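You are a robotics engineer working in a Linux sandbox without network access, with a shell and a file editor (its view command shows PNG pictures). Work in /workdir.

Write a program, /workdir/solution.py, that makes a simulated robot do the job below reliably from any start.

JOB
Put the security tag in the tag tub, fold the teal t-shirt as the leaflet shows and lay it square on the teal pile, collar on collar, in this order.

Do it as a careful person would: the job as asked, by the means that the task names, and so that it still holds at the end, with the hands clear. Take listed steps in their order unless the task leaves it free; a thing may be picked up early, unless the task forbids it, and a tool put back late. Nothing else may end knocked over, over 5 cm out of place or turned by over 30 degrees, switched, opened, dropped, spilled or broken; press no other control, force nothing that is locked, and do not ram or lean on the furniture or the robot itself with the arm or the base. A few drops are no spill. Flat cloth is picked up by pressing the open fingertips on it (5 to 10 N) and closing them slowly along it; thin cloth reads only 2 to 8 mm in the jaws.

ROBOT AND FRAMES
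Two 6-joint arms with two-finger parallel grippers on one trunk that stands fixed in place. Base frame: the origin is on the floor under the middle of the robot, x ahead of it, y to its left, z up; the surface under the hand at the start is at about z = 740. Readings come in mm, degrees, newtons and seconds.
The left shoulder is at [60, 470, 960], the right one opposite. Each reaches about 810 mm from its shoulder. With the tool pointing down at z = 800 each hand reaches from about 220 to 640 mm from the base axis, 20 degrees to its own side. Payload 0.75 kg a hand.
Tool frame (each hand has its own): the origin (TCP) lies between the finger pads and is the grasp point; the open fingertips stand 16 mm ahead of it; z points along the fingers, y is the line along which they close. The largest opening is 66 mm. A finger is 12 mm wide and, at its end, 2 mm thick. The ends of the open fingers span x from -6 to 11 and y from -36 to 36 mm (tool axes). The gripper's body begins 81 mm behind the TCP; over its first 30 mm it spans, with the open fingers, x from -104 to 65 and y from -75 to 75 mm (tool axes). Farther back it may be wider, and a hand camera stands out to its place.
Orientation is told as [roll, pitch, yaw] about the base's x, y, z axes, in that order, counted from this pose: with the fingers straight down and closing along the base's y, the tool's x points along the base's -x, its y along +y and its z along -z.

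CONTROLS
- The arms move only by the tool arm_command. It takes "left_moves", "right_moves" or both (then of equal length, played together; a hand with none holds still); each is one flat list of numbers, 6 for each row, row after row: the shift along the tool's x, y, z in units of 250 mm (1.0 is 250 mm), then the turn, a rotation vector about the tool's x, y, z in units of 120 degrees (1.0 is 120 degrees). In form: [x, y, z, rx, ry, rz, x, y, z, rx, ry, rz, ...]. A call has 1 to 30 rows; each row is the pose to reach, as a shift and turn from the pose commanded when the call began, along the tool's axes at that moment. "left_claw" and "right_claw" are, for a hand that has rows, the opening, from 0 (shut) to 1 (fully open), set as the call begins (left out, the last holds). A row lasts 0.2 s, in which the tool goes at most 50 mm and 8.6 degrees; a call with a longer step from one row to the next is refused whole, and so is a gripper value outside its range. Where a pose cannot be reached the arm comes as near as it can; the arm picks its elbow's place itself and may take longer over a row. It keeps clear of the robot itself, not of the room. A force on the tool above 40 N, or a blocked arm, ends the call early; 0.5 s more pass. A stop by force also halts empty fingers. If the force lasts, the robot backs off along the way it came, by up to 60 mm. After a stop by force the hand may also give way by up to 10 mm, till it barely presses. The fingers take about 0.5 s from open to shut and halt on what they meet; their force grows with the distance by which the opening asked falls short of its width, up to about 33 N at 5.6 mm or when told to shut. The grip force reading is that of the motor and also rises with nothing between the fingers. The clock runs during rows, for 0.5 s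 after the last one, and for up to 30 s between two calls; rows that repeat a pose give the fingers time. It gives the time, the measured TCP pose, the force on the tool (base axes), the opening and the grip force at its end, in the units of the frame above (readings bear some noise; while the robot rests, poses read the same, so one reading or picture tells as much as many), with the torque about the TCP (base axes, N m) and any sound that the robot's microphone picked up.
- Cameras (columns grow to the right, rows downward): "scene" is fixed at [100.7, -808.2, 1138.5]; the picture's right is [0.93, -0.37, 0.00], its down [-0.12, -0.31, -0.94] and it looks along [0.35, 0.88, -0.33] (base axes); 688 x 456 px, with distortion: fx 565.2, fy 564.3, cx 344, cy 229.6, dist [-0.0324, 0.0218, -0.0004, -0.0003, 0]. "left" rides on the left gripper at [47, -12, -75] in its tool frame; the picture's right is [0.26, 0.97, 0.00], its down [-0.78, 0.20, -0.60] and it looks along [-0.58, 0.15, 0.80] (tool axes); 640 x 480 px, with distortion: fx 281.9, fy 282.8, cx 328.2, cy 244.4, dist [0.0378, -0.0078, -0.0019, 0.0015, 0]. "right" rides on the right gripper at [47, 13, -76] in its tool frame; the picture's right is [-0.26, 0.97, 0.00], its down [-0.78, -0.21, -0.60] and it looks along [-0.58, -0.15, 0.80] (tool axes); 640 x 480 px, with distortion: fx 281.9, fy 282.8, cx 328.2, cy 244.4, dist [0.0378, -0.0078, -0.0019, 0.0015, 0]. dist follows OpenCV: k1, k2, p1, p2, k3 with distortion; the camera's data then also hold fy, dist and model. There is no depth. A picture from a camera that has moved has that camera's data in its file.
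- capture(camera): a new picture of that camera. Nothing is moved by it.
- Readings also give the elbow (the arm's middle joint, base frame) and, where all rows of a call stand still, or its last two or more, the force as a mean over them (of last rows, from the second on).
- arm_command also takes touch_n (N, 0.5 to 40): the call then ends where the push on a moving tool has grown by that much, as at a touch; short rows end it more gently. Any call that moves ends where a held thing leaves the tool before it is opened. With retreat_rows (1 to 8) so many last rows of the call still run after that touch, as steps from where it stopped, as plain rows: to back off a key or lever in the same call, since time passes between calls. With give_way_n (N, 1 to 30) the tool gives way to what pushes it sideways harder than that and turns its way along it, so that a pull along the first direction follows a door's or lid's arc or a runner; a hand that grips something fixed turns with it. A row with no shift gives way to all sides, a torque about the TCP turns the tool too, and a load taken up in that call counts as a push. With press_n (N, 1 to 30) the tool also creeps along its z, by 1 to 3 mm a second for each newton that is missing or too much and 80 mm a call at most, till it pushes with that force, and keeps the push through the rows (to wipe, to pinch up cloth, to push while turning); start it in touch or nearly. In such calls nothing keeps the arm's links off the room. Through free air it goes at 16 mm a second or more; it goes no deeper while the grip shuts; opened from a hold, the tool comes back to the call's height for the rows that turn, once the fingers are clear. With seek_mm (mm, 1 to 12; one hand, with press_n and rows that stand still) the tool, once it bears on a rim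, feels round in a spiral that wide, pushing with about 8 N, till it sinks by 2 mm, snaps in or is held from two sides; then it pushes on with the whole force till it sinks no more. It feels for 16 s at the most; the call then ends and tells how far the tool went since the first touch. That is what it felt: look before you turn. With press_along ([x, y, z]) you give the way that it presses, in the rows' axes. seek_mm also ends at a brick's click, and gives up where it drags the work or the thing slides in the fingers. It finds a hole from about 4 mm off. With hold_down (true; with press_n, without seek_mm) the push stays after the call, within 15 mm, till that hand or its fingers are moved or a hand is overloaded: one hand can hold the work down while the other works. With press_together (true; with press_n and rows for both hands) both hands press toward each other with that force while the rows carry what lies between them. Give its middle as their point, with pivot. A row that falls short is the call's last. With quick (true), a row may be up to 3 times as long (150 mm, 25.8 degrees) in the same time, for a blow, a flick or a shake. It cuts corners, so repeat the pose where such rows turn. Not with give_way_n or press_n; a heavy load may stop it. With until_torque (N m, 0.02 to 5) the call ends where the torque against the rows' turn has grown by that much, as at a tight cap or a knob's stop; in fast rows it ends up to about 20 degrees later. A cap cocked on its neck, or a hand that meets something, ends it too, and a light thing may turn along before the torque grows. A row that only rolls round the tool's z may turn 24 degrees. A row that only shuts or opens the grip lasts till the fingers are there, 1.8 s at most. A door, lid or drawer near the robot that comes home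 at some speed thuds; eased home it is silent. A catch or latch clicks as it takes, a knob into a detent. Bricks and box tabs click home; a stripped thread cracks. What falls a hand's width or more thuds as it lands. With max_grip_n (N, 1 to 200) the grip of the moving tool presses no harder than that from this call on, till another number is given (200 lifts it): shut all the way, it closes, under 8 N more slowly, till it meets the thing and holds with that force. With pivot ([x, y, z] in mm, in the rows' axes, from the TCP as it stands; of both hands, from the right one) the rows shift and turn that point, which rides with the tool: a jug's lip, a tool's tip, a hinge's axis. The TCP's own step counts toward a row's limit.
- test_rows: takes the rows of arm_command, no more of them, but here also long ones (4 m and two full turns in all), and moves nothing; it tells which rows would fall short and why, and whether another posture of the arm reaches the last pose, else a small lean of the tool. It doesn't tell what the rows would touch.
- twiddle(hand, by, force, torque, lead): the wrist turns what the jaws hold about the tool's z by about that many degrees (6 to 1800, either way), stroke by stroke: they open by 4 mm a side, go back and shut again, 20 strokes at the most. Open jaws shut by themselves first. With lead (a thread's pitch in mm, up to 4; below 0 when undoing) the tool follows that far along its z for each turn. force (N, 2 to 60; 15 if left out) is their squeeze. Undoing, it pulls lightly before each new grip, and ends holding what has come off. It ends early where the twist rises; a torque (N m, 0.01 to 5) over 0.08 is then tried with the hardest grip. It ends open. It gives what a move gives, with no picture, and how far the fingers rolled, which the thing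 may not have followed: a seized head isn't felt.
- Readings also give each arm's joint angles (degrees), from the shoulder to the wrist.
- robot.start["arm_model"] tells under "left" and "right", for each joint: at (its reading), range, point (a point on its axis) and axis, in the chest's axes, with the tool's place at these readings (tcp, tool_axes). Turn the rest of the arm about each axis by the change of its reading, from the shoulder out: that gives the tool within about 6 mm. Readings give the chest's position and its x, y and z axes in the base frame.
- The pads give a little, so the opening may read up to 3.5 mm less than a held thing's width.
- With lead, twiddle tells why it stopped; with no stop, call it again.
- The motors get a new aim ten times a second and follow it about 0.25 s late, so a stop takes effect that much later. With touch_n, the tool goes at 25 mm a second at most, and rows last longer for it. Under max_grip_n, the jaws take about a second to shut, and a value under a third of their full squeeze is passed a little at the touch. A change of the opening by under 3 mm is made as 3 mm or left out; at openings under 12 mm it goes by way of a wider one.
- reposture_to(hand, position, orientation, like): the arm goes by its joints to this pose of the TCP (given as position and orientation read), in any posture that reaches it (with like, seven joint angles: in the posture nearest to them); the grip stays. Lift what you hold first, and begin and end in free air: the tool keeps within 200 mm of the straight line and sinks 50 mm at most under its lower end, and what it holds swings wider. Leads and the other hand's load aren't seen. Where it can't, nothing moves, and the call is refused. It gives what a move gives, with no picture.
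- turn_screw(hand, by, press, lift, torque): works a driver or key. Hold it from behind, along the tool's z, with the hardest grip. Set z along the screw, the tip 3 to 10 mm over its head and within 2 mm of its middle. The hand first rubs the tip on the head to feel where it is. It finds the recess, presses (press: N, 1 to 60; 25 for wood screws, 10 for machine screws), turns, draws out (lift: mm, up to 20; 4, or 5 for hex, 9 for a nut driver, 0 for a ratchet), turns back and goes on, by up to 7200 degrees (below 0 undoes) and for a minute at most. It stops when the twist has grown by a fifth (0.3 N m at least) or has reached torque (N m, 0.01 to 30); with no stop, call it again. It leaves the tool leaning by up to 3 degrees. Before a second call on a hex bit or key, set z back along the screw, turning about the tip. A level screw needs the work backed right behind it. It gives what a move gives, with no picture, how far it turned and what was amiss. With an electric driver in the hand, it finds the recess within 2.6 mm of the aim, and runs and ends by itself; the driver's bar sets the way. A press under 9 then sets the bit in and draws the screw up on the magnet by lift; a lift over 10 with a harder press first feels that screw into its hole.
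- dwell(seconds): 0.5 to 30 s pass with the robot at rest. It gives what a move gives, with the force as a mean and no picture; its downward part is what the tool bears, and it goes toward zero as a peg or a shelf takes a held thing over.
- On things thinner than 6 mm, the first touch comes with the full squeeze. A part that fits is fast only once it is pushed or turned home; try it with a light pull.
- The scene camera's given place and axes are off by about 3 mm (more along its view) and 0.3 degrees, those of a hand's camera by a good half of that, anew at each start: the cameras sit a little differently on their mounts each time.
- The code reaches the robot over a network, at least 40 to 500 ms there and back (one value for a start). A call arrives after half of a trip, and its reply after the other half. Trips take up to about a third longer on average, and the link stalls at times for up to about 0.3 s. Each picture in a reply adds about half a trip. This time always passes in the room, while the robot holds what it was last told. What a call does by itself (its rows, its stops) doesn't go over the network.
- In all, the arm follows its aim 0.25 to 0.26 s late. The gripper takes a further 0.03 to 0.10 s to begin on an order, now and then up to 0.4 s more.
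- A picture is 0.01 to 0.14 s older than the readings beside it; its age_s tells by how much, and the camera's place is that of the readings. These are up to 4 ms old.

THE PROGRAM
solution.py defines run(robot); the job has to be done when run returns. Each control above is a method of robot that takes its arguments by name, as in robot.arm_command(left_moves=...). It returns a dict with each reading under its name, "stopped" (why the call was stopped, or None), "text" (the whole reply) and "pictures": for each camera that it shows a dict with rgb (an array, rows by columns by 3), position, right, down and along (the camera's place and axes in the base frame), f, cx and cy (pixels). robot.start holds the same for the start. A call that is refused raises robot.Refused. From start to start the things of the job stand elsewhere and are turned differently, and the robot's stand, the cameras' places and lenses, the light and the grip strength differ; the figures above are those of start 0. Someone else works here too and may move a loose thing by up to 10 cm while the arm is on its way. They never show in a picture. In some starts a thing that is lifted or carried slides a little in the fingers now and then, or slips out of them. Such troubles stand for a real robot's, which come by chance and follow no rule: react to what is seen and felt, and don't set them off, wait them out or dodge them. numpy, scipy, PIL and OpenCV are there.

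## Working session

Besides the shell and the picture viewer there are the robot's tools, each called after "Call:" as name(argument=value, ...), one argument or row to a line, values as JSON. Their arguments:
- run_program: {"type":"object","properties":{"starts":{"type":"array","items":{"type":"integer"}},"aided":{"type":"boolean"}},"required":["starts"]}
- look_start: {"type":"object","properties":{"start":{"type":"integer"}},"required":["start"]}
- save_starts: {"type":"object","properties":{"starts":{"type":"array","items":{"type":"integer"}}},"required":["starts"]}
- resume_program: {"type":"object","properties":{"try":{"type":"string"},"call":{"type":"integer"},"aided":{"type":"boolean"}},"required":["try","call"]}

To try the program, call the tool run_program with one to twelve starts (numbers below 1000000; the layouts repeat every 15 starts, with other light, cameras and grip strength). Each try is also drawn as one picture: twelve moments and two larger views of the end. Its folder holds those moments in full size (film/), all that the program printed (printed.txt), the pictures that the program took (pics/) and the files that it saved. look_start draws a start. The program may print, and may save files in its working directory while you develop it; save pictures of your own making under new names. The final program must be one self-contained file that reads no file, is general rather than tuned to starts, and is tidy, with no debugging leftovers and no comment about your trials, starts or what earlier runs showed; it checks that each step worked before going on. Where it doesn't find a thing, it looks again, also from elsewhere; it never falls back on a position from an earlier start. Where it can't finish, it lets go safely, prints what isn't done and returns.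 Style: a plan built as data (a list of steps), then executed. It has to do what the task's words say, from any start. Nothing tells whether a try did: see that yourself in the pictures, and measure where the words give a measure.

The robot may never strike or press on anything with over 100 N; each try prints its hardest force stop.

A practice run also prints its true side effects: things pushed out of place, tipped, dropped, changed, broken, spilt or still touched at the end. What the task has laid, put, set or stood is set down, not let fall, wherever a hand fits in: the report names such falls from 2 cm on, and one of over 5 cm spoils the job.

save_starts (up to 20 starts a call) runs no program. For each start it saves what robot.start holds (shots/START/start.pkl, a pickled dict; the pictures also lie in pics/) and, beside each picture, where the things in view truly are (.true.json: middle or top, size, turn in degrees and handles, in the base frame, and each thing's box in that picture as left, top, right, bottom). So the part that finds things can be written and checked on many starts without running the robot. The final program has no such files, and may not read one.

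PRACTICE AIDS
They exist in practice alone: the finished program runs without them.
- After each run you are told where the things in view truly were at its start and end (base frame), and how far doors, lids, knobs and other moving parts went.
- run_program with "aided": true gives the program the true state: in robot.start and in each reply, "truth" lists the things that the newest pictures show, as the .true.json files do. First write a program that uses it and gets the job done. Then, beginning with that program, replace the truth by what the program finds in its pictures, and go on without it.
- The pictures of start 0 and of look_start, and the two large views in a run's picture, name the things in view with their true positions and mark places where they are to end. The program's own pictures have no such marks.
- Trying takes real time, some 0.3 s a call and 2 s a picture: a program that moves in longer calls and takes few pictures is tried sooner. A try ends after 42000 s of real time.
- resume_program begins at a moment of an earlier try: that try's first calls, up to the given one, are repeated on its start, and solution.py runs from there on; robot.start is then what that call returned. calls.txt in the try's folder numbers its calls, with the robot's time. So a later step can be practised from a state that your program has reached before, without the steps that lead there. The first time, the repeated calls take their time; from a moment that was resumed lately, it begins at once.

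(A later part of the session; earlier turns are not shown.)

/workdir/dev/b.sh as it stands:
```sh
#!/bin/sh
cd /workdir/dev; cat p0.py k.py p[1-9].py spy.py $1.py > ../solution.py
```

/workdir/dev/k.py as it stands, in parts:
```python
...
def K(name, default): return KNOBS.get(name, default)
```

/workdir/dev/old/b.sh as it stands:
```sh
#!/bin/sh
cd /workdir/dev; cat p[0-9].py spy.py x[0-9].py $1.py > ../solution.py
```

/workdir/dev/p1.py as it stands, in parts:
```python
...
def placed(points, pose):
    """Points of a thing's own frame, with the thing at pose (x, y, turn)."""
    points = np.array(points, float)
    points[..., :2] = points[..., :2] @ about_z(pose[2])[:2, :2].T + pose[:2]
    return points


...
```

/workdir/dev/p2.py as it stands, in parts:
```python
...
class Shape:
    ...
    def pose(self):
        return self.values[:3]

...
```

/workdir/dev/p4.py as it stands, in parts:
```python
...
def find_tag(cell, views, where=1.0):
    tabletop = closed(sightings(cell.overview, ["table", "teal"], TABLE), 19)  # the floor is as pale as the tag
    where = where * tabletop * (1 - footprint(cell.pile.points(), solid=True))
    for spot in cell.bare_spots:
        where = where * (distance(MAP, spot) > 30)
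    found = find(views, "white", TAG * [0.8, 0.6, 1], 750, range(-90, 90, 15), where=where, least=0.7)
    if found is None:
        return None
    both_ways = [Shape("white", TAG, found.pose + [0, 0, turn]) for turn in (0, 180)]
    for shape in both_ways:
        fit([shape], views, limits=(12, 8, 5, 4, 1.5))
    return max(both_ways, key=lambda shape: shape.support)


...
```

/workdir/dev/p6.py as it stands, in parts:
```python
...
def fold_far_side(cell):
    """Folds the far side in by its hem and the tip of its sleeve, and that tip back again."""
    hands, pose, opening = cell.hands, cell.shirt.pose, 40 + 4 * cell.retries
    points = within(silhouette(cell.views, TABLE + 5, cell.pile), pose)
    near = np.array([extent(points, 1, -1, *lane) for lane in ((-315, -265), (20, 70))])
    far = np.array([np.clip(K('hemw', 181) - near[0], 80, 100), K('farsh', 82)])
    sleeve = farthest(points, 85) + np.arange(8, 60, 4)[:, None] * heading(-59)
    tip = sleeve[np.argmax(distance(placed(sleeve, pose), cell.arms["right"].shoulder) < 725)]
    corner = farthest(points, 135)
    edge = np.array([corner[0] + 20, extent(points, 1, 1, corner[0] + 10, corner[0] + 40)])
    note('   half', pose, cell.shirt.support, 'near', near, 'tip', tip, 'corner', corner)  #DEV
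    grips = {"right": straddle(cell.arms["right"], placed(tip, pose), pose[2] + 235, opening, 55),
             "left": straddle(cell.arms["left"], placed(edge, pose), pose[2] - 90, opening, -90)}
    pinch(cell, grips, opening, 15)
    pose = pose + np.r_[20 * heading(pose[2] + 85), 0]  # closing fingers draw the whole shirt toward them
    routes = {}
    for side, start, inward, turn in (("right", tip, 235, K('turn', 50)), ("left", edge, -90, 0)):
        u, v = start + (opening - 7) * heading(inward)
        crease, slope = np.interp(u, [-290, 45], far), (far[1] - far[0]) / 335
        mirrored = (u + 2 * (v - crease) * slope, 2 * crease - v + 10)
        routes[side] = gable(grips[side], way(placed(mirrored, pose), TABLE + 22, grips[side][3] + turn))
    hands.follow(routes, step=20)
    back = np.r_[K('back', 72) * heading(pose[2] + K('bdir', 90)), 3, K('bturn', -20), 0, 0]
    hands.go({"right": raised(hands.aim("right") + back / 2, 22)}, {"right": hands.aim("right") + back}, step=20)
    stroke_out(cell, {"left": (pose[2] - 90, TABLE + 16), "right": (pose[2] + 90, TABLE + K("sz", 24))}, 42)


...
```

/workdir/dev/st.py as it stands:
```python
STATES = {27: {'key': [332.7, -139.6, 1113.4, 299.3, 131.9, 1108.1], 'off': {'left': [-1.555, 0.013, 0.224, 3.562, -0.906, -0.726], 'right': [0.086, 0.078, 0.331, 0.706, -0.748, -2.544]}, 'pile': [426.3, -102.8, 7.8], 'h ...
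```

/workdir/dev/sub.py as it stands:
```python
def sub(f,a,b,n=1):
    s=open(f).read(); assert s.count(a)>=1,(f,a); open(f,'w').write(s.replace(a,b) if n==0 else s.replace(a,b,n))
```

```bash
cd /workdir/dev && cat p7.py p8.py spy.py; cat e14.py; ls /workdir; ls /workdir/tries | tail -20
```

```text
# ---------------------------------------------------------------- the pile
# The folded shirt keeps its shape only when both hands carry it, and the left one does not reach the pile.
# So the pile is slid toward the middle of the table to take the shirt, and then back to its place.

ASIDE = np.array([432.0, 168.0, 27.0])  # where the folded shirt waits beside the pile
CREEP = 0.4  # the share of the fingers' way along its side that a pushed pile follows


def arc(start, goal, share):
    """A pose on the arc that leads from one pose to another."""
    turn = goal[2] - start[2]
    chord = about_z((share - 1) * turn / 2)[:2, :2] @ (goal - start)[:2]
    return np.r_[start[:2] + chord * share * np.sinc(share * turn / 360) / np.sinc(turn / 360), start[2] + share * turn]


def course(start, goal):
    """The way from one pose to another: along the pile's length, and across it."""
    return within(goal, [start[0], start[1], (start[2] + goal[2]) / 2])


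def find_pile(cell, views):
    mask = footprint([cell.pile.pose, cell.pile.pose if cell.home is None else cell.home], 260)
    if not cell.laid:
        mask *= 1 - footprint(cell.folded.outline, 12)
    pile = find(views, "teal", PILE_WITH_SHIRT if cell.laid else PILE, 790, range(-48, 61, 6), mask, least=0.35)
    require(pile, "the pile is not to be seen")
    fit([pile], views, limits=(30, 20, 12, 8, 5))
    note('   pile', pile.pose, pile.support, piles())  #DEV
    cell.pile = pile


def see_pile(cell):
    y = cell.pile.pose[1]
    cell.views = cell.look_from({"left": way((380, 230), 1050, -45), "right": way((290, y + 30), 1100, 0)})
    cell.views += cell.look_from({"right": way((400, y - 130), 1100, 50)}) + cell.look("scene")
    find_pile(cell, cell.views)


def draw_aside(cell):
    see_pile(cell)
    spots = {"left": (42, np.clip(cell.folded.pose[0] - 270, 30, 56)), "right": (-84, -56)}  # clear of the trunk
    drag(cell, spots, cell.folded.pose, ASIDE, TABLE + 8, 78, 24, {"left": 30})
    cell.folded = cell.folded._replace(pose=ASIDE)


def see_packet_aside(cell):
    views = cell.look_from({"left": way((300, 170), 1090, 0), "right": way((330, -130), 1090, 20)})
    measure_packet(cell, views)
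    pose = cell.folded.pose
    require(distance(pose, ASIDE) < 35 and abs(pose[2] - ASIDE[2]) < 14, "the folded shirt has not come along")
    find_pile(cell, views + cell.views[1:])


def meeting_place(cell):
    """A pose for the pile that both hands reach well, and that it gets to clear of the other things."""
    free = sightings(cell.overview + cell.views, ["table"], TABLE) + footprint(cell.pile.points(), 30, solid=True)
    room = clearance(closed(free, 5) > footprint(cell.tub.points(), solid=True))
    ends = np.vstack([np.linspace((x, -94), (x, 94), 9) for x in (-115, 115)])
    start = cell.pile.pose

    def worth(goal):
        swept = np.array([placed(ends, arc(start, goal, share)) for share in np.linspace(0.1, 1, 19)])
        gap = pick(room, (swept - MAP_CORNER) / CELL).min()
        stretch = distance(placed((122, 60), goal), cell.arms["left"].shoulder)
        worth.last = gap, stretch, course(start, goal)  #DEV
        return (min(gap, 35) - 0.3 * max(stretch - 630, 0) - 0.02 * course(start, goal)[0] ** 2
                - 0.2 * abs(goal[2] - 22) - 0.5 * max(420 - goal[0], 0))

    goal = max((np.array([x, -95.0, turn]) for x in range(400, 520, 5) for turn in range(3, 43, 3)), key=worth)
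    note('   meet', start, goal, worth(goal), worth.last)  #DEV
    return goal


def push_pile(cell, side, goal, lean):
    """Pushes the pile along an arc with the backs of two open fingers, as far as the hand reaches."""
    hands, arm, start = cell.hands, cell.arms[side], cell.pile.pose
    along, across = course(start, goal)
    slide = np.clip(along / CREEP - along, -60, 60)
    behind = -np.sign(across)
    # A pile turns about a point that is the nearer, the farther off its middle it is pushed.
    lever = np.clip(7000 * np.radians(goal[2] - start[2]) / across, -35, 35) - 12

    def pusher(share, gap=0.0, up=0.0):
        pose = arc(start, goal, share)
        toward = pose[2] - 90 * behind
        spot = placed((lever + slide * (share - 0.5), behind * (97 + gap)), pose)
        point = way(spot, TABLE + 8 - 4 * share + up, toward)
        if side == "left":
            point = arm.within_reach(arm.leaning(point, toward, lean), toward)
        else:
            point = arm.within_reach(point + np.r_[0, 0, 0, 0, lean * heading(toward)])
        return {side: raised(point, 36 * abs(np.sin(np.radians(point[4:] @ heading(pose[2])))))}

    def reached(share):
        return distance(placed((lever, behind * 97), arc(start, goal, share)), arm.shoulder) < 700

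    end = max(filter(reached, np.linspace(0, 1, 41)), default=0.0)
    require(end > 0, f"the {side} hand does not reach the pile")
    hands.go(pusher(0, 30, 170), opening=OPENING)
    hands.go(pusher(0, 30, 25))
    hands.settle([side])
    cell.pile.values = np.array(arc(start, goal, end))
    hands.go(pusher(0, 18), *map(pusher, np.linspace(0, end, 9)), step=16)
    peek(cell, 'pushed', 'scene'); note(piles(), cell.pile.pose, lever, slide)  #DEV
    hands.go(pusher(end, 25, 8), pusher(end, 40, 170))


def fetch_pile(cell):
    if cell.home is None:
        cell.home = cell.pile.pose.copy()
    push_pile(cell, "right", meeting_place(cell), 20)


def see_both(cell):
    views = cell.look_from({"left": way((300, 130), 1090, 0), "right": way((330, -130), 1090, 20)})
    find_pile(cell, views + cell.look("scene"))
    tag('ov met')  #DEV
    measure_packet(cell, views)
    require(cell.pile.pose[1] > -135, "the pile has not come along")


def lay_on_pile(cell):
    """Hangs the folded shirt from its fold and lays it down on the pile, collar first."""
    hands, (start, length, widths, _) = cell.hands, cell.folded
    opening, tilt = K('fold', 52) + 6 * cell.retries, 15
    goal = np.r_[placed((0, K('gy', 2)), cell.pile.pose), cell.pile.pose[2] + K('gt', -1)]
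    half, hang = widths[0] / 2 - K('inset', 30), PILE_LENGTH - 0.66 * opening + 4
    fold, top = -length / 2, PILE_TOP + hang + 35
    end = 0.66 * opening - PILE_LENGTH / 2 - 3 + K('gx', 1)

    def stop(pose, ahead, z):
        inward = K('lean0', (16, 21)) if pose is start else K('lean1', (24, 15))
        return {side: cell.arms[side].within_reach(way(
            placed((ahead, sign * half), pose), z, pose[2] - 90,
            tilt * heading(pose[2]) + lean * heading(pose[2] - 90 * sign)))
            for side, sign, lean in zip(SIDES, (1, -1), inward)}

    grips = stop(start, fold - 4 + opening / 2, TABLE + 5 + opening / 2 * np.sin(np.radians(tilt)))
    hands.go(above(grips, 150))
    pinch(cell, grips, opening, 20)
    hands.go(stop(start, fold + 50, 810), stop(start, -fold - 85, TABLE + length - 50), stop(start, -fold - 80, top),
             step=22, eased=True)
    hands.go(stop(goal, 122, top), step=20, eased=True)
    hands.settle(SIDES)
    hands.stay(SIDES, 4)
    peek(cell, 'over pile', 'scene')  #DEV
    cell.laid = True
    hands.go(stop(goal, 122, PILE_TOP + hang + 12), stop(goal, 92, PILE_TOP + hang - 15),
             stop(goal, end + 50, PILE_TOP + 80), stop(goal, end, PILE_TOP + 24), step=16, eased=True)
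    hands.stay(SIDES, opening=40)
    hands.go(stop(goal, end - 30, PILE_TOP + 24), stop(goal, end - 55, PILE_TOP + 28),
             stop(goal, end - 55, PILE_TOP + 120), step=18)


def look_down_on_pile(cell):
    pose = cell.pile.pose
    cell.hands.go({"left": way((330, 190), 1090, -20), "right": way(placed((-85, 35), pose), 1100, pose[2], (-6, 0))},
                  opening=OPENING)
    cell.views = cell.look("right")
    peek(cell, 'ov laid')  #DEV
    cell.folded = cell.folded._replace(outline=silhouette(cell.views, PILE_TOP + 13))
    note('   overhang', overhang(cell), area(cell.views, "orange", placed(rounded_box(140, 100, 8, [(828, 0)]), pose)))  #DEV


def overhang(cell):
    points = within(cell.folded.outline, cell.pile.pose)
    return (np.abs(points) - [PILE_LENGTH / 2, PILE_WIDTH / 2]).max()


def see_shirt_on_pile(cell):
    require(cell.laid, "the shirt is not on the pile")
    look_down_on_pile(cell)
    require(overhang(cell) < 60, "the shirt hangs off the pile")


def square_up(cell):
    """Pats both sides at once where the shirt juts out most, just above the top of the pile."""
    hands, pose = cell.hands, cell.pile.pose

    def stop(ahead, half, up=K('patz', 4)):
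        return {side: cell.arms[side].within_reach(way(
            placed((ahead, sign * half), pose), PILE_TOP + up, pose[2] - 90, 16 * heading(pose[2] - 90 * sign)))
            for side, sign in zip(SIDES, (1, -1))}

    for allowed in (7, 12, 14):
        points = within(cell.folded.outline, pose)
        ahead, out = farthest(np.c_[points[:, 0], np.abs(points[:, 1])], 90)
        if out < PILE_WIDTH / 2 + allowed:
            return
        ahead = np.clip(ahead, -75, 75)
        hands.go(stop(ahead, out + 40, 110), stop(ahead, out + 40), stop(ahead, out + 15), opening=30)
        for half in (103, K('pat', 92)):
            hands.settle(SIDES)
            hands.go(stop(ahead, half), step=10)
        hands.go(stop(ahead, out + 20, 12), stop(ahead, out + 40, 110), step=25)
        look_down_on_pile(cell)


def see_shirt_square(cell):
    require(overhang(cell) < 17, f"the shirt juts out {overhang(cell):.0f} mm over the pile")


def return_pile(cell):
    """The left hand pushes as far as it reaches; the right one then has room to go on."""
    if cell.home is None:
        return
    if cell.pile.pose[1] > -150:
        cell.hands.go({"right": way((400, -400), 1050, 0)})
        push_pile(cell, "left", cell.home, 35)
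        cell.hands.go({"left": way((350, 250), 1000, -40)})
        see_pile(cell)
    if abs(course(cell.pile.pose, cell.home)[1]) > 15:
        push_pile(cell, "right", cell.home - np.r_[8 * heading(cell.home[2] + 90), 0], 24)


def see_pile_home(cell):
    if cell.home is not None:
        see_pile(cell)
        cell.look_from({'right': way(placed((-85, 35), cell.pile.pose), 1100, cell.pile.pose[2], (-6, 0))}); peek(cell, 'ov end', 'scene')  #DEV
        require(distance(cell.pile.pose, cell.home) < 35 and abs(cell.pile.pose[2] - cell.home[2]) < 20,
                "the pile is not back in its place")


# ---------------------------------------------------------------- the plan

# check looks whether act has worked; again looks whether it can be tried once more.
Step = namedtuple("Step", "name act check again tries", defaults=(None, 3))

PLAN = [
    Step("find the shirt, the pile and the tub", survey, see_things, tries=2),
    Step("put the security tag in the tub", move_tag, see_tag_in_tub, tries=7),
    Step("draw the shirt in front of the robot", draw_in, see_shirt_in_front),
    Step("spread it face down and fold its near side in", spread, see_half_folded, see_shirt_in_front),
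    Step("set it straight", straighten, see_half_folded, tries=1),
    Step("fold its far side and sleeve in", fold_far_side, see_strip, see_half_folded),
    Step("fold hem and collar together, face up", halve, see_packet, see_strip),
    Step("draw the folded shirt aside", draw_aside, see_packet_aside, see_packet),
    Step("slide the pile within reach of both hands", fetch_pile, see_both, see_pile),
    Step("lay the shirt on the pile", lay_on_pile, see_shirt_on_pile, see_both),
    Step("pat it square", square_up, see_shirt_square, tries=1),
]
# This is done also when the plan breaks off.
TIDY_UP = [
    Step("slide the pile back to its place", return_pile, see_pile_home, see_pile),
]


def let_go(cell):
    """Lowers what the hands hold, opens them and lifts them clear."""
    hands = cell.hands
    for arm in cell.arms.values():
        arm.aim = arm.waypoint(hands.reading)
    low = {side: hands.aim(side) for side in SIDES if 0.8 < hands.width(side) and hands.reading[side + "_finger_force"] > 8}
    for point in low.values():
        over_things = any(distance(point, thing.pose) < 190 for thing in (cell.pile, cell.tub))
        point[2] = min(point[2], PILE_TOP + 30 if over_things else TABLE + 25)
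    if low:
        hands.go(low, step=20)
        hands.stay(low, opening=34)
    hands.go({side: raised(hands.aim(side), max(0, 930 - hands.aim(side)[2])) for side in SIDES}, step=25)


def works(cell, name, action):
    """Runs an action; if it runs into trouble, says so and lets go."""
    try:
        if action:
            action(cell)
        return True
    except (Trouble, cell.robot.Refused) as trouble:
        print(f"{name}: {trouble}")
        note('TROUBLE', name, trouble)  #DEV
        if action is not let_go:
            works(cell, "let go", let_go)
        return False


def perform(cell, step):
    for cell.retries in range(step.tries):
        note('STEP', step.name, cell.retries)  #DEV
        if cell.retries and not works(cell, step.name, step.again):
            break
        works(cell, step.name, step.act)
        if works(cell, step.name, step.check):
            return True
    return False


def run(robot):
    cell = Cell(robot)
    robot.hands = cell.hands  #DEV
    undone = list(PLAN)
    while undone and perform(cell, undone[0]):
        undone.pop(0)
    undone += [step for step in TIDY_UP if not perform(cell, step)]
    works(cell, "let go", let_go)
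    print("Not done: " + "; ".join(step.name for step in undone) + "." if undone else "Done.")


import pickle, time
np.set_printoptions(precision=1, suppress=True, linewidth=200)
LOG = []
def note(*a):
    with open('notes.txt', 'a') as f: print(*a, file=f)
class Spy:
    def __init__(s, robot):
        s.r = robot; s.start = robot.start; s.Refused = robot.Refused; s.hands = None; s.n = 0; s.t0 = time.time()
        LOG.append({**robot.start, 'call': 'start'})
    def __getattr__(s, name):
        def f(**kw):
            rep = getattr(s.r, name)(**kw); s.n += 1
            d = {**rep, 'call': name, 'n': s.n, 'args': {k: v for k, v in kw.items() if 'moves' not in k}}; LOG.append(d)
            if name == 'arm_command':
                for h in SIDES:
                    if h + '_moves' in kw and s.hands:
                        a = s.hands.arms[h]; m = a.miss(rep); d[h + '_dbg'] = dict(angles=a.angles.copy(), play=a.play.copy(), trim=a.trim.copy(), aim=a.aim.copy(), offsets=a.offsets.copy())
                        note(f"{s.n:3d} t={rep['time']:.1f} w={time.time()-s.t0:.0f} {h[0]} n={len(kw[h+'_moves'])//6} at={a.waypoint(rep)} miss={m[:3]} F={np.array(rep[h+'_ft_force'])} g={rep[h+'_grip_width']} gf={rep[h+'_finger_force']} {str(rep['stopped'])[:90] if rep['stopped'] else ''}")
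            else: note(f"{s.n:3d} {name} {kw if name!='test_rows' else ''}")
            for t in rep.get('truth', []):
                if t['name'] == 'teal t-shirt' and name == 'capture' and kw['camera'] == 'scene': note('    SHIRT', t.get('own_corners'), 'neck', t.get('neck'), 'top', t.get('top_z'), 'open', t.get('lies_open'))
            return rep
        return f
    def save(s):
        for d in LOG:
            for p in d.get('pictures', {}).values():
                if not isinstance(p['rgb'], bytes): p['rgb'] = cv2.imencode('.png', p['rgb'])[1].tobytes()
        pickle.dump(LOG, open('log.pkl', 'wb'))

def tag(name):
    LOG[-1].setdefault('tags', []).append(name); note('####', name)
def peek(cell, name, *cams):
    for c in cams: cell.robot.capture(camera=c)
    tag(name)
def piles():
    F = {}
    for d in LOG:
        for t in d.get('truth', []):
            if 'folded' in t['name']: F[round((t['centre'][2] - 750) / 21)] = (*t['centre'][:2], t['yaw'] + 90)
    return np.array([F[k] for k in sorted(F)]).astype(int).tolist()
CENTRES={0:(501,142),1:(430,76),2:(499,60),3:(442,114),4:(464,99),5:(414,80),6:(478,105),7:(489,132),8:(462,107),9:(431,35),10:(434,-29),11:(433,118),12:(431,1),13:(419,25),14:(443,178)}
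def layout(robot):
    t=[t for t in robot.start.get('truth', []) if t['name']=='teal t-shirt']
    return min(CENTRES,key=lambda k:np.hypot(*np.subtract(CENTRES[k],t[0]['centre'][:2]))) if t else None
VARS = {}
plain_run = run
def run(robot):
    robot = Spy(robot); k = layout(robot); KNOBS.update(VARS.get(k, {})); note('VAR', k, KNOBS)
    try: plain_run(robot)
    finally: robot.save()

dev
pics
runs
shots
solution.py
start0ls: cannot access '/workdir/tries': No such file or directory
```

```bash
cd /workdir/dev && cat s16.py; cat sub.py; cat rb.sh; cat mk.py; ls ../runs | tail -15
```

```text
from off import *
# s16.py tags cols RUN:START ... : every tagged view in the pile's frame, with truth
names=sys.argv[1].replace('_',' ').split(','); ims=[]
for a in sys.argv[3:]:
    run,st=map(int,a.split(':')); L,arms,V=calibrated(run,st); F={}
    for d in L:
        for t in d.get('truth',[]):
            if 'folded' in t['name']: F[round((t['centre'][2]-750)/21)]=t
            if 'own_corners' in t: T=t
        for name in set(names)&set(d.get('tags',[])):
            P=np.array([*F[2]['centre'][:2],F[2]['yaw']+90]); C=S.own(np.array(T['corners']+[T['neck']],float),P); c=C[:4][np.argsort(np.arctan2(C[:4,1],C[:4,0]))]
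            print(st,name,' '.join(str(x.round().astype(int)) for x in c),'neck',C[4].round(),'W',round(np.ptp(c[:,1])),'top',T['top_z']-802,'pile',P.astype(int),'low',np.r_[S.own(np.array(F[0]['centre'],float),P),F[0]['yaw']-F[2]['yaw']].round() if 0 in F else '')
            v=[v for v in V if v.cam=='right' and v.n<=d['n']][-1]; v.masks['rgb']=v.rgb[:,:,::-1].copy()
            X,Y=np.meshgrid(np.arange(145,-135,-1.),np.arange(135,-135,-1.),indexing='ij')
            im=np.ascontiguousarray(v.sample('rgb',S.placed(np.dstack([X,Y,np.full_like(X,815)]),P)).astype(np.uint8))
            cv2.rectangle(im,(135-94,145-114),(135+94,145+114),(0,0,255),1); cv2.rectangle(im,(135-109,145-129),(135+109,145+129),(0,200,255),1)
            for c in C: cv2.circle(im,(int(135-c[1]),int(145-c[0])),2,(255,0,255),-1)
            ims.append(label(im,f'{st} {name}'))
grid(ims,int(sys.argv[2]))
def sub(f,a,b,n=1):
    s=open(f).read(); assert s.count(a)>=1,(f,a); open(f,'w').write(s.replace(a,b) if n==0 else s.replace(a,b,n))
#!/bin/sh
cd /workdir/dev; (cat st.py r0.py $1.py; echo "KNOBS.update($2)") > e15.py; ./b.sh e15
"""state for resumed tries: mk.py RUN TAG STARTS -> st.py"""
from off import *
import re
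run=int(sys.argv[1]); name=sys.argv[2].replace('_',' '); D={}
for st in map(int,sys.argv[3:]):
    L=pickle.load(open(f'/workdir/runs/{run:03d}_start{st}/log.pkl','rb')); o={}
    for d in L:
        for h in S.SIDES:
            if h+'_dbg' in d: o[h]=d[h+'_dbg']['offsets'].round(3).tolist()
        if d['call']=='arm_command': n=d['n']; key=np.round(d['right_position']+d['left_position'] if isinstance(d['left_position'],list) else np.r_[d['right_position'],d['left_position']],1).tolist()
        if name in d.get('tags',[]): break
    T=open(f'/workdir/runs/{run:03d}_start{st}/notes.txt').read().split('#### '+name)[0]
    g=lambda p,i=-1:[float(x) for x in re.findall(r'\n   '+p+r' \[(.*?)\]',T)[i].split()]
    D[st]=dict(key=key,off=o,pile=g('pile'),home=g('meet',0),tub=g('tub')); print(st,n)
open('st.py','w').write('STATES = '+repr(D)+'\n')
035_start33
035_start34
035_start35
036_start30
036_start31
036_start32
036_start36
036_start37
036_start38
036_start39
036_start40
036_start41
036_start42
036_start44
036_start49
```

```bash
cd /workdir/dev && cat r0.py r12.py; PYTHONPATH=. python3 - <<'E'
from sub import sub
sub('p4.py','least=0.7)','least=0.62)')
sub('p6.py',"K('back', 72)","K('back', 64)")
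sub('p7.py',"K('gy', 2)","K('gy', 3)")
sub('p7.py',"K('gt', -1)","K('gt', 0)")
sub('p7.py',"K('gx', 1)","K('gx', 2)")
sub('p7.py',"placed((ahead, sign * half), pose), z, pose[2] - 90,\n            tilt","placed((ahead, sign * half + K('sh' + side, 0)), pose), z, pose[2] - 90,\n            tilt")
E
python3 mk.py 36 ov_met 30 41 44; python3 s11.py 36 ov_half,ov_strip,ov_packet 3 30 41 44
```

```text
def resumed(robot):
    cell = Cell(robot); robot.hands = cell.hands; key = np.r_[robot.start['right_position'], robot.start['left_position']]
    k = min(STATES, key=lambda k: np.abs(STATES[k]['key'] - key).sum()); s = STATES[k]; note('STATE', k)
    for h, a in cell.arms.items(): a.offsets[:] = s['off'][h]; a.aim = a.waypoint(robot.start)
    cell.pile = Shape('teal', PILE, np.array(s['pile'])); cell.tub = Shape('yellow', TUB, np.array(s['tub'])); cell.home = np.array(s['home']); cell.laid = True
    return cell
def run(robot):
    robot.start.setdefault('pictures', {}); robot = Spy(robot)
    try: trial(resumed(robot))
    finally: robot.save()
def trial(cell):
    cell.laid = False
    cell.folded = Folded(ASIDE, 229, 0, placed(rounded_box(229, 189, 8, [(750, 0)]), ASIDE)[:, :2])
    for f in (see_both, lay_on_pile, see_shirt_on_pile): works(cell, 'a', f)
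30 116
41 123
44 130
```

View /workdir/dev/z.png

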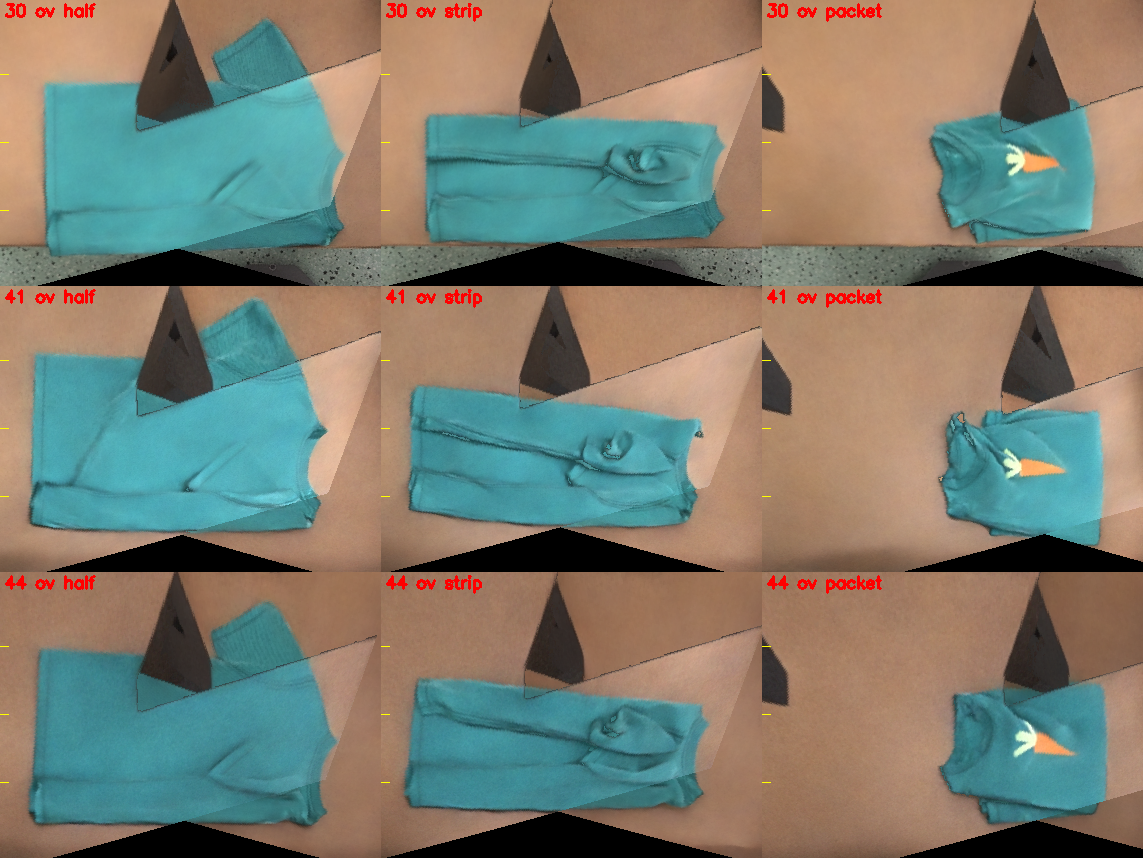

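```bash
cd /workdir/dev && ./rb.sh r12 "fold=64, shleft=-18, shright=-3"
```

```text
(no output)
```

Call:
resume_program(
  try="036_start30",
  call=116,
  aided=true,
)

```text
start 30: the program ran to its end; ended at 234 s after 18 calls; force stops 0; side effects: wj pile was pushed out of place; picture: runs/037_start30/film.png
truly, at the start (base frame, mm): security tag middle [411.0, 321.0, 751.0], turned -129.0 degrees; tag tub top [371.0, -288.0, 744.0], turned -61.0 degrees; teal t-shirt middle [501.0, 142.0, 744.0], its own corners (two of the hem, then the upper outer ends) [[294.0, 305.0, 745.0], [593.0, 162.0, 747.0], [618.0, -115.0, 743.0], [543.0, 382.0, 741.0]], the middle of its top edge [666.0, 147.0, 742.0], 75% lying open; tag tub middle [371.0, -288.0, 760.0], turned -61.0 degrees; folded teal t-shirt middle [610.0, -310.0, 792.0], turned -62.0 degrees; folded teal t-shirt middle [612.0, -307.0, 771.0], turned -61.0 degrees; folded teal t-shirt middle [611.0, -316.0, 750.0], turned -64.0 degrees
truly, at the end (base frame, mm): security tag middle [368.0, -286.0, 755.0], turned 167.0 degrees; teal t-shirt middle [483.0, -91.0, 815.0], its own corners (two of the hem, then the upper outer ends) [[528.0, -40.0, 815.0], [568.0, -87.0, 816.0], [534.0, -97.0, 810.0], [513.0, 15.0, 803.0]], the middle of its top edge [584.0, -42.0, 804.0], 31% lying open; folded teal t-shirt middle [486.0, -91.0, 792.0], turned -50.0 degrees; folded teal t-shirt middle [486.0, -91.0, 771.0], turned -47.0 degrees; folded teal t-shirt middle [484.0, -97.0, 750.0], turned -50.0 degrees; tag tub middle [371.0, -288.0, 760.0], turned -61.0 degrees
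```

```bash
cd /workdir/dev && sed -n 1,60p off.py; ls s*.py; python3 s16.py ov_laid 3 36:30 37:30
```

```text
import sys,pickle,glob,numpy as np,cv2,time,json
sys.path.insert(0,'/workdir'); import solution as S
S.own=S.within; S.note=S.note if 'fake' in sys.argv[0] else (lambda *a:None)
np.set_printoptions(precision=1,suppress=True,linewidth=200)
def load(run,st):
    L=pickle.load(open(f'/workdir/runs/{run:03d}_start{st}/log.pkl','rb'))
    for d in L:
        for p in d.get('pictures',{}).values():
            if isinstance(p['rgb'],bytes): p['rgb']=cv2.imdecode(np.frombuffer(p['rgb'],np.uint8),1)
    return L
def views(L,arms=None,mounts=None):
    arms=arms or {h:S.Arm(h,L[0]) for h in S.SIDES}; mounts=mounts or {c:np.zeros(6) for c in ('left','right','scene')}; V=[]
    for d in L:
        if 'left_position' in d: last=d
        for c,p in d.get('pictures',{}).items():
            v=S.View(p,mounts[c],arms.get(c),last); v.cam=c; v.rgb=p['rgb']; v.n=d.get('n',0); v.pic=p; V.append(v)
    return arms,mounts,V
def truth(st): return json.load(open(f'/workdir/shots/{st%15}/pics/000_scene.true.json'))['things']
def rigid(A,B):
    a,b=A-A.mean(0),B-B.mean(0); th=np.arctan2((a[:,0]*b[:,1]-a[:,1]*b[:,0]).sum(),(a*b).sum())
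    R=np.array([[np.cos(th),-np.sin(th)],[np.sin(th),np.cos(th)]]); return np.r_[B.mean(0)-R@A.mean(0),np.degrees(th)]
def shirt_pose(T):
    t=[t for t in T if 'own_corners' in t][0]
    return rigid(np.array([[26,26],[10,-251],[9,251],[96,1.]]),np.array(t['own_corners'][1:]+[t['neck']])[:,:2])
def draw(v,shapes,cols=('teal',),limit=8):
    im=v.rgb[:,:,::-1].copy(); pos,ax=v.frame()
    def px(P): return cv2.projectPoints(np.asarray(P,float).reshape(-1,3),np.zeros(3),np.zeros(3),v.matrix,v.distortion)[0][:,0]
    for c in cols:
        r,_=v.edges(c)
        if len(r):
            for q in px(np.c_[r,np.ones(len(r))]): cv2.circle(im,tuple(int(x) for x in q),1,(255,0,0),-1)
    for s in shapes:
        seen=(s.points()-pos)@ax; ok=(seen[:,2]>15)&(np.abs(seen[:,:2]).max(1)<1.6*seen[:,2])
        if ok.sum()<3: continue
        q=px(seen[ok]).astype(np.int32)
        cv2.polylines(im,[cv2.convexHull(q) if s.solid else q],True,(0,0,255),1)
    return im if v.cam=='scene' else im[::-1,::-1]
def sheet(ims,cols=4,W=400,f='/workdir/dev/z.png'):
    ims=[cv2.resize(np.ascontiguousarray(i),(W,W*3//4),interpolation=cv2.INTER_AREA) for i in ims]
    while len(ims)%cols: ims.append(ims[0]*0)
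    cv2.imwrite(f,np.vstack([np.hstack(ims[i:i+cols]) for i in range(0,len(ims),cols)]))
def calibrated(run,st):
    L=load(run,st); arms,mounts,V=views(L)
    for d in L[::-1]:
        for h in S.SIDES:
            if h+'_dbg' in d and not arms[h].offsets.any(): arms[h].offsets[:]=d[h+'_dbg']['offsets']
    return L,arms,V
def ortho(v,z=745,x0=150,x1=700,y0=-280,y1=380,s=.75):
    X,Y=np.meshgrid(np.arange(x1,x0,-1/s),np.arange(y1,y0,-1/s),indexing='ij')
    v.masks['rgb']=v.rgb[:,:,::-1].copy(); return v.sample('rgb',np.dstack([X,Y,np.full_like(X,z)])).astype(np.uint8)
def mosaic(vs,z=745,**k):
    ims=np.array([ortho(v,z,**k) for v in vs]); out=ims[0].copy()
    for im in ims[1:]:
        dark=(out.max(2)<75)&(im.max(2)>out.max(2)); out[dark]=im[dark]
    return out
def grid(ims,cols,f='/workdir/dev/z.png'):
    ims=list(ims)
    while len(ims)%cols: ims.append(ims[0]*0)
    cv2.imwrite(f,np.vstack([np.hstack(ims[i:i+cols]) for i in range(0,len(ims),cols)]))
def label(im,t): im=np.ascontiguousarray(im); cv2.putText(im,str(t),(4,16),0,0.55,(0,0,255),2); return im
s1.py
s10.py
s11.py
s12.py
s13.py
s14.py
s15.py
s16.py
s17.py
s18.py
s2.py
s3.py
s4.py
s5.py
s6.py
s7.py
s8.py
s9.py
seg.py
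sheet.py
spy.py
st.py
sub.py
30 ov laid [-112  -84] [  91 -119] [100  94] [-104   94] neck [108. -30.] W 213 top 34.0 pile [486 -91  40] low [-5. -3.  0.]
30 ov laid [-112  -84] [  95 -107] [ 82 114] [-103   95] neck [108. -30.] W 220 top 34.0 pile [485 -91  40] low [-5. -4.  0.]
30 ov laid [-110  -86] [  98 -104] [ 83 115] [-104   94] neck [108. -30.] W 219 top 34.0 pile [486 -92  39] low [-5. -3.  1.]
30 ov laid [-109  -83] [  97 -116] [ 93 100] [-97  96] neck [107. -25.] W 217 top 36.0 pile [486 -91  40] low [-5. -3.  0.]
```

View /workdir/dev/z.png

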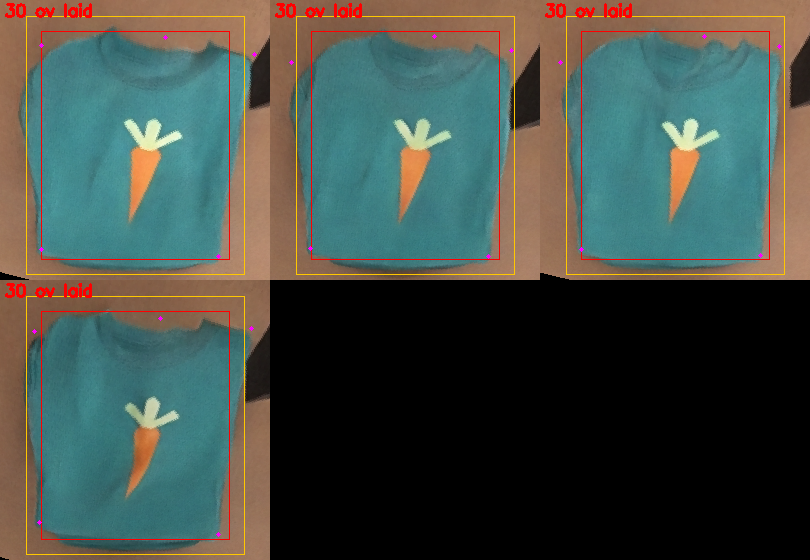

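```bash
cd /workdir/dev && PYTHONPATH=. python3 - <<'E'
from sub import sub
sub('p7.py',"sign * half + K('sh' + side, 0)","sign * half")
E
./b.sh e14; ls ../runs/036_start30 ../runs/036_start30/film; python3 fake.py 15 7 | tail -5
```

```text
../runs/036_start30:
calls.txt
film
film.png
log.pkl
notes.txt
pics
printed.txt
solution.py

../runs/036_start30/film:
00_0s.png
01_25s.png
02_49s.png
03_81s.png
04_98s.png
05_112s.png
06_138s.png
07_160s.png
08_185s.png
09_229s.png
10_269s.png
11_287s.png
  call 59 BODY left [180. -37. 829.] [279. -71. 743.]
  call 60 BODY left [180. -37. 829.] [279. -71. 743.]
pat it square: the shirt is not in view
Done.
7 cpu 12.1 121 t=265.4 w=
```

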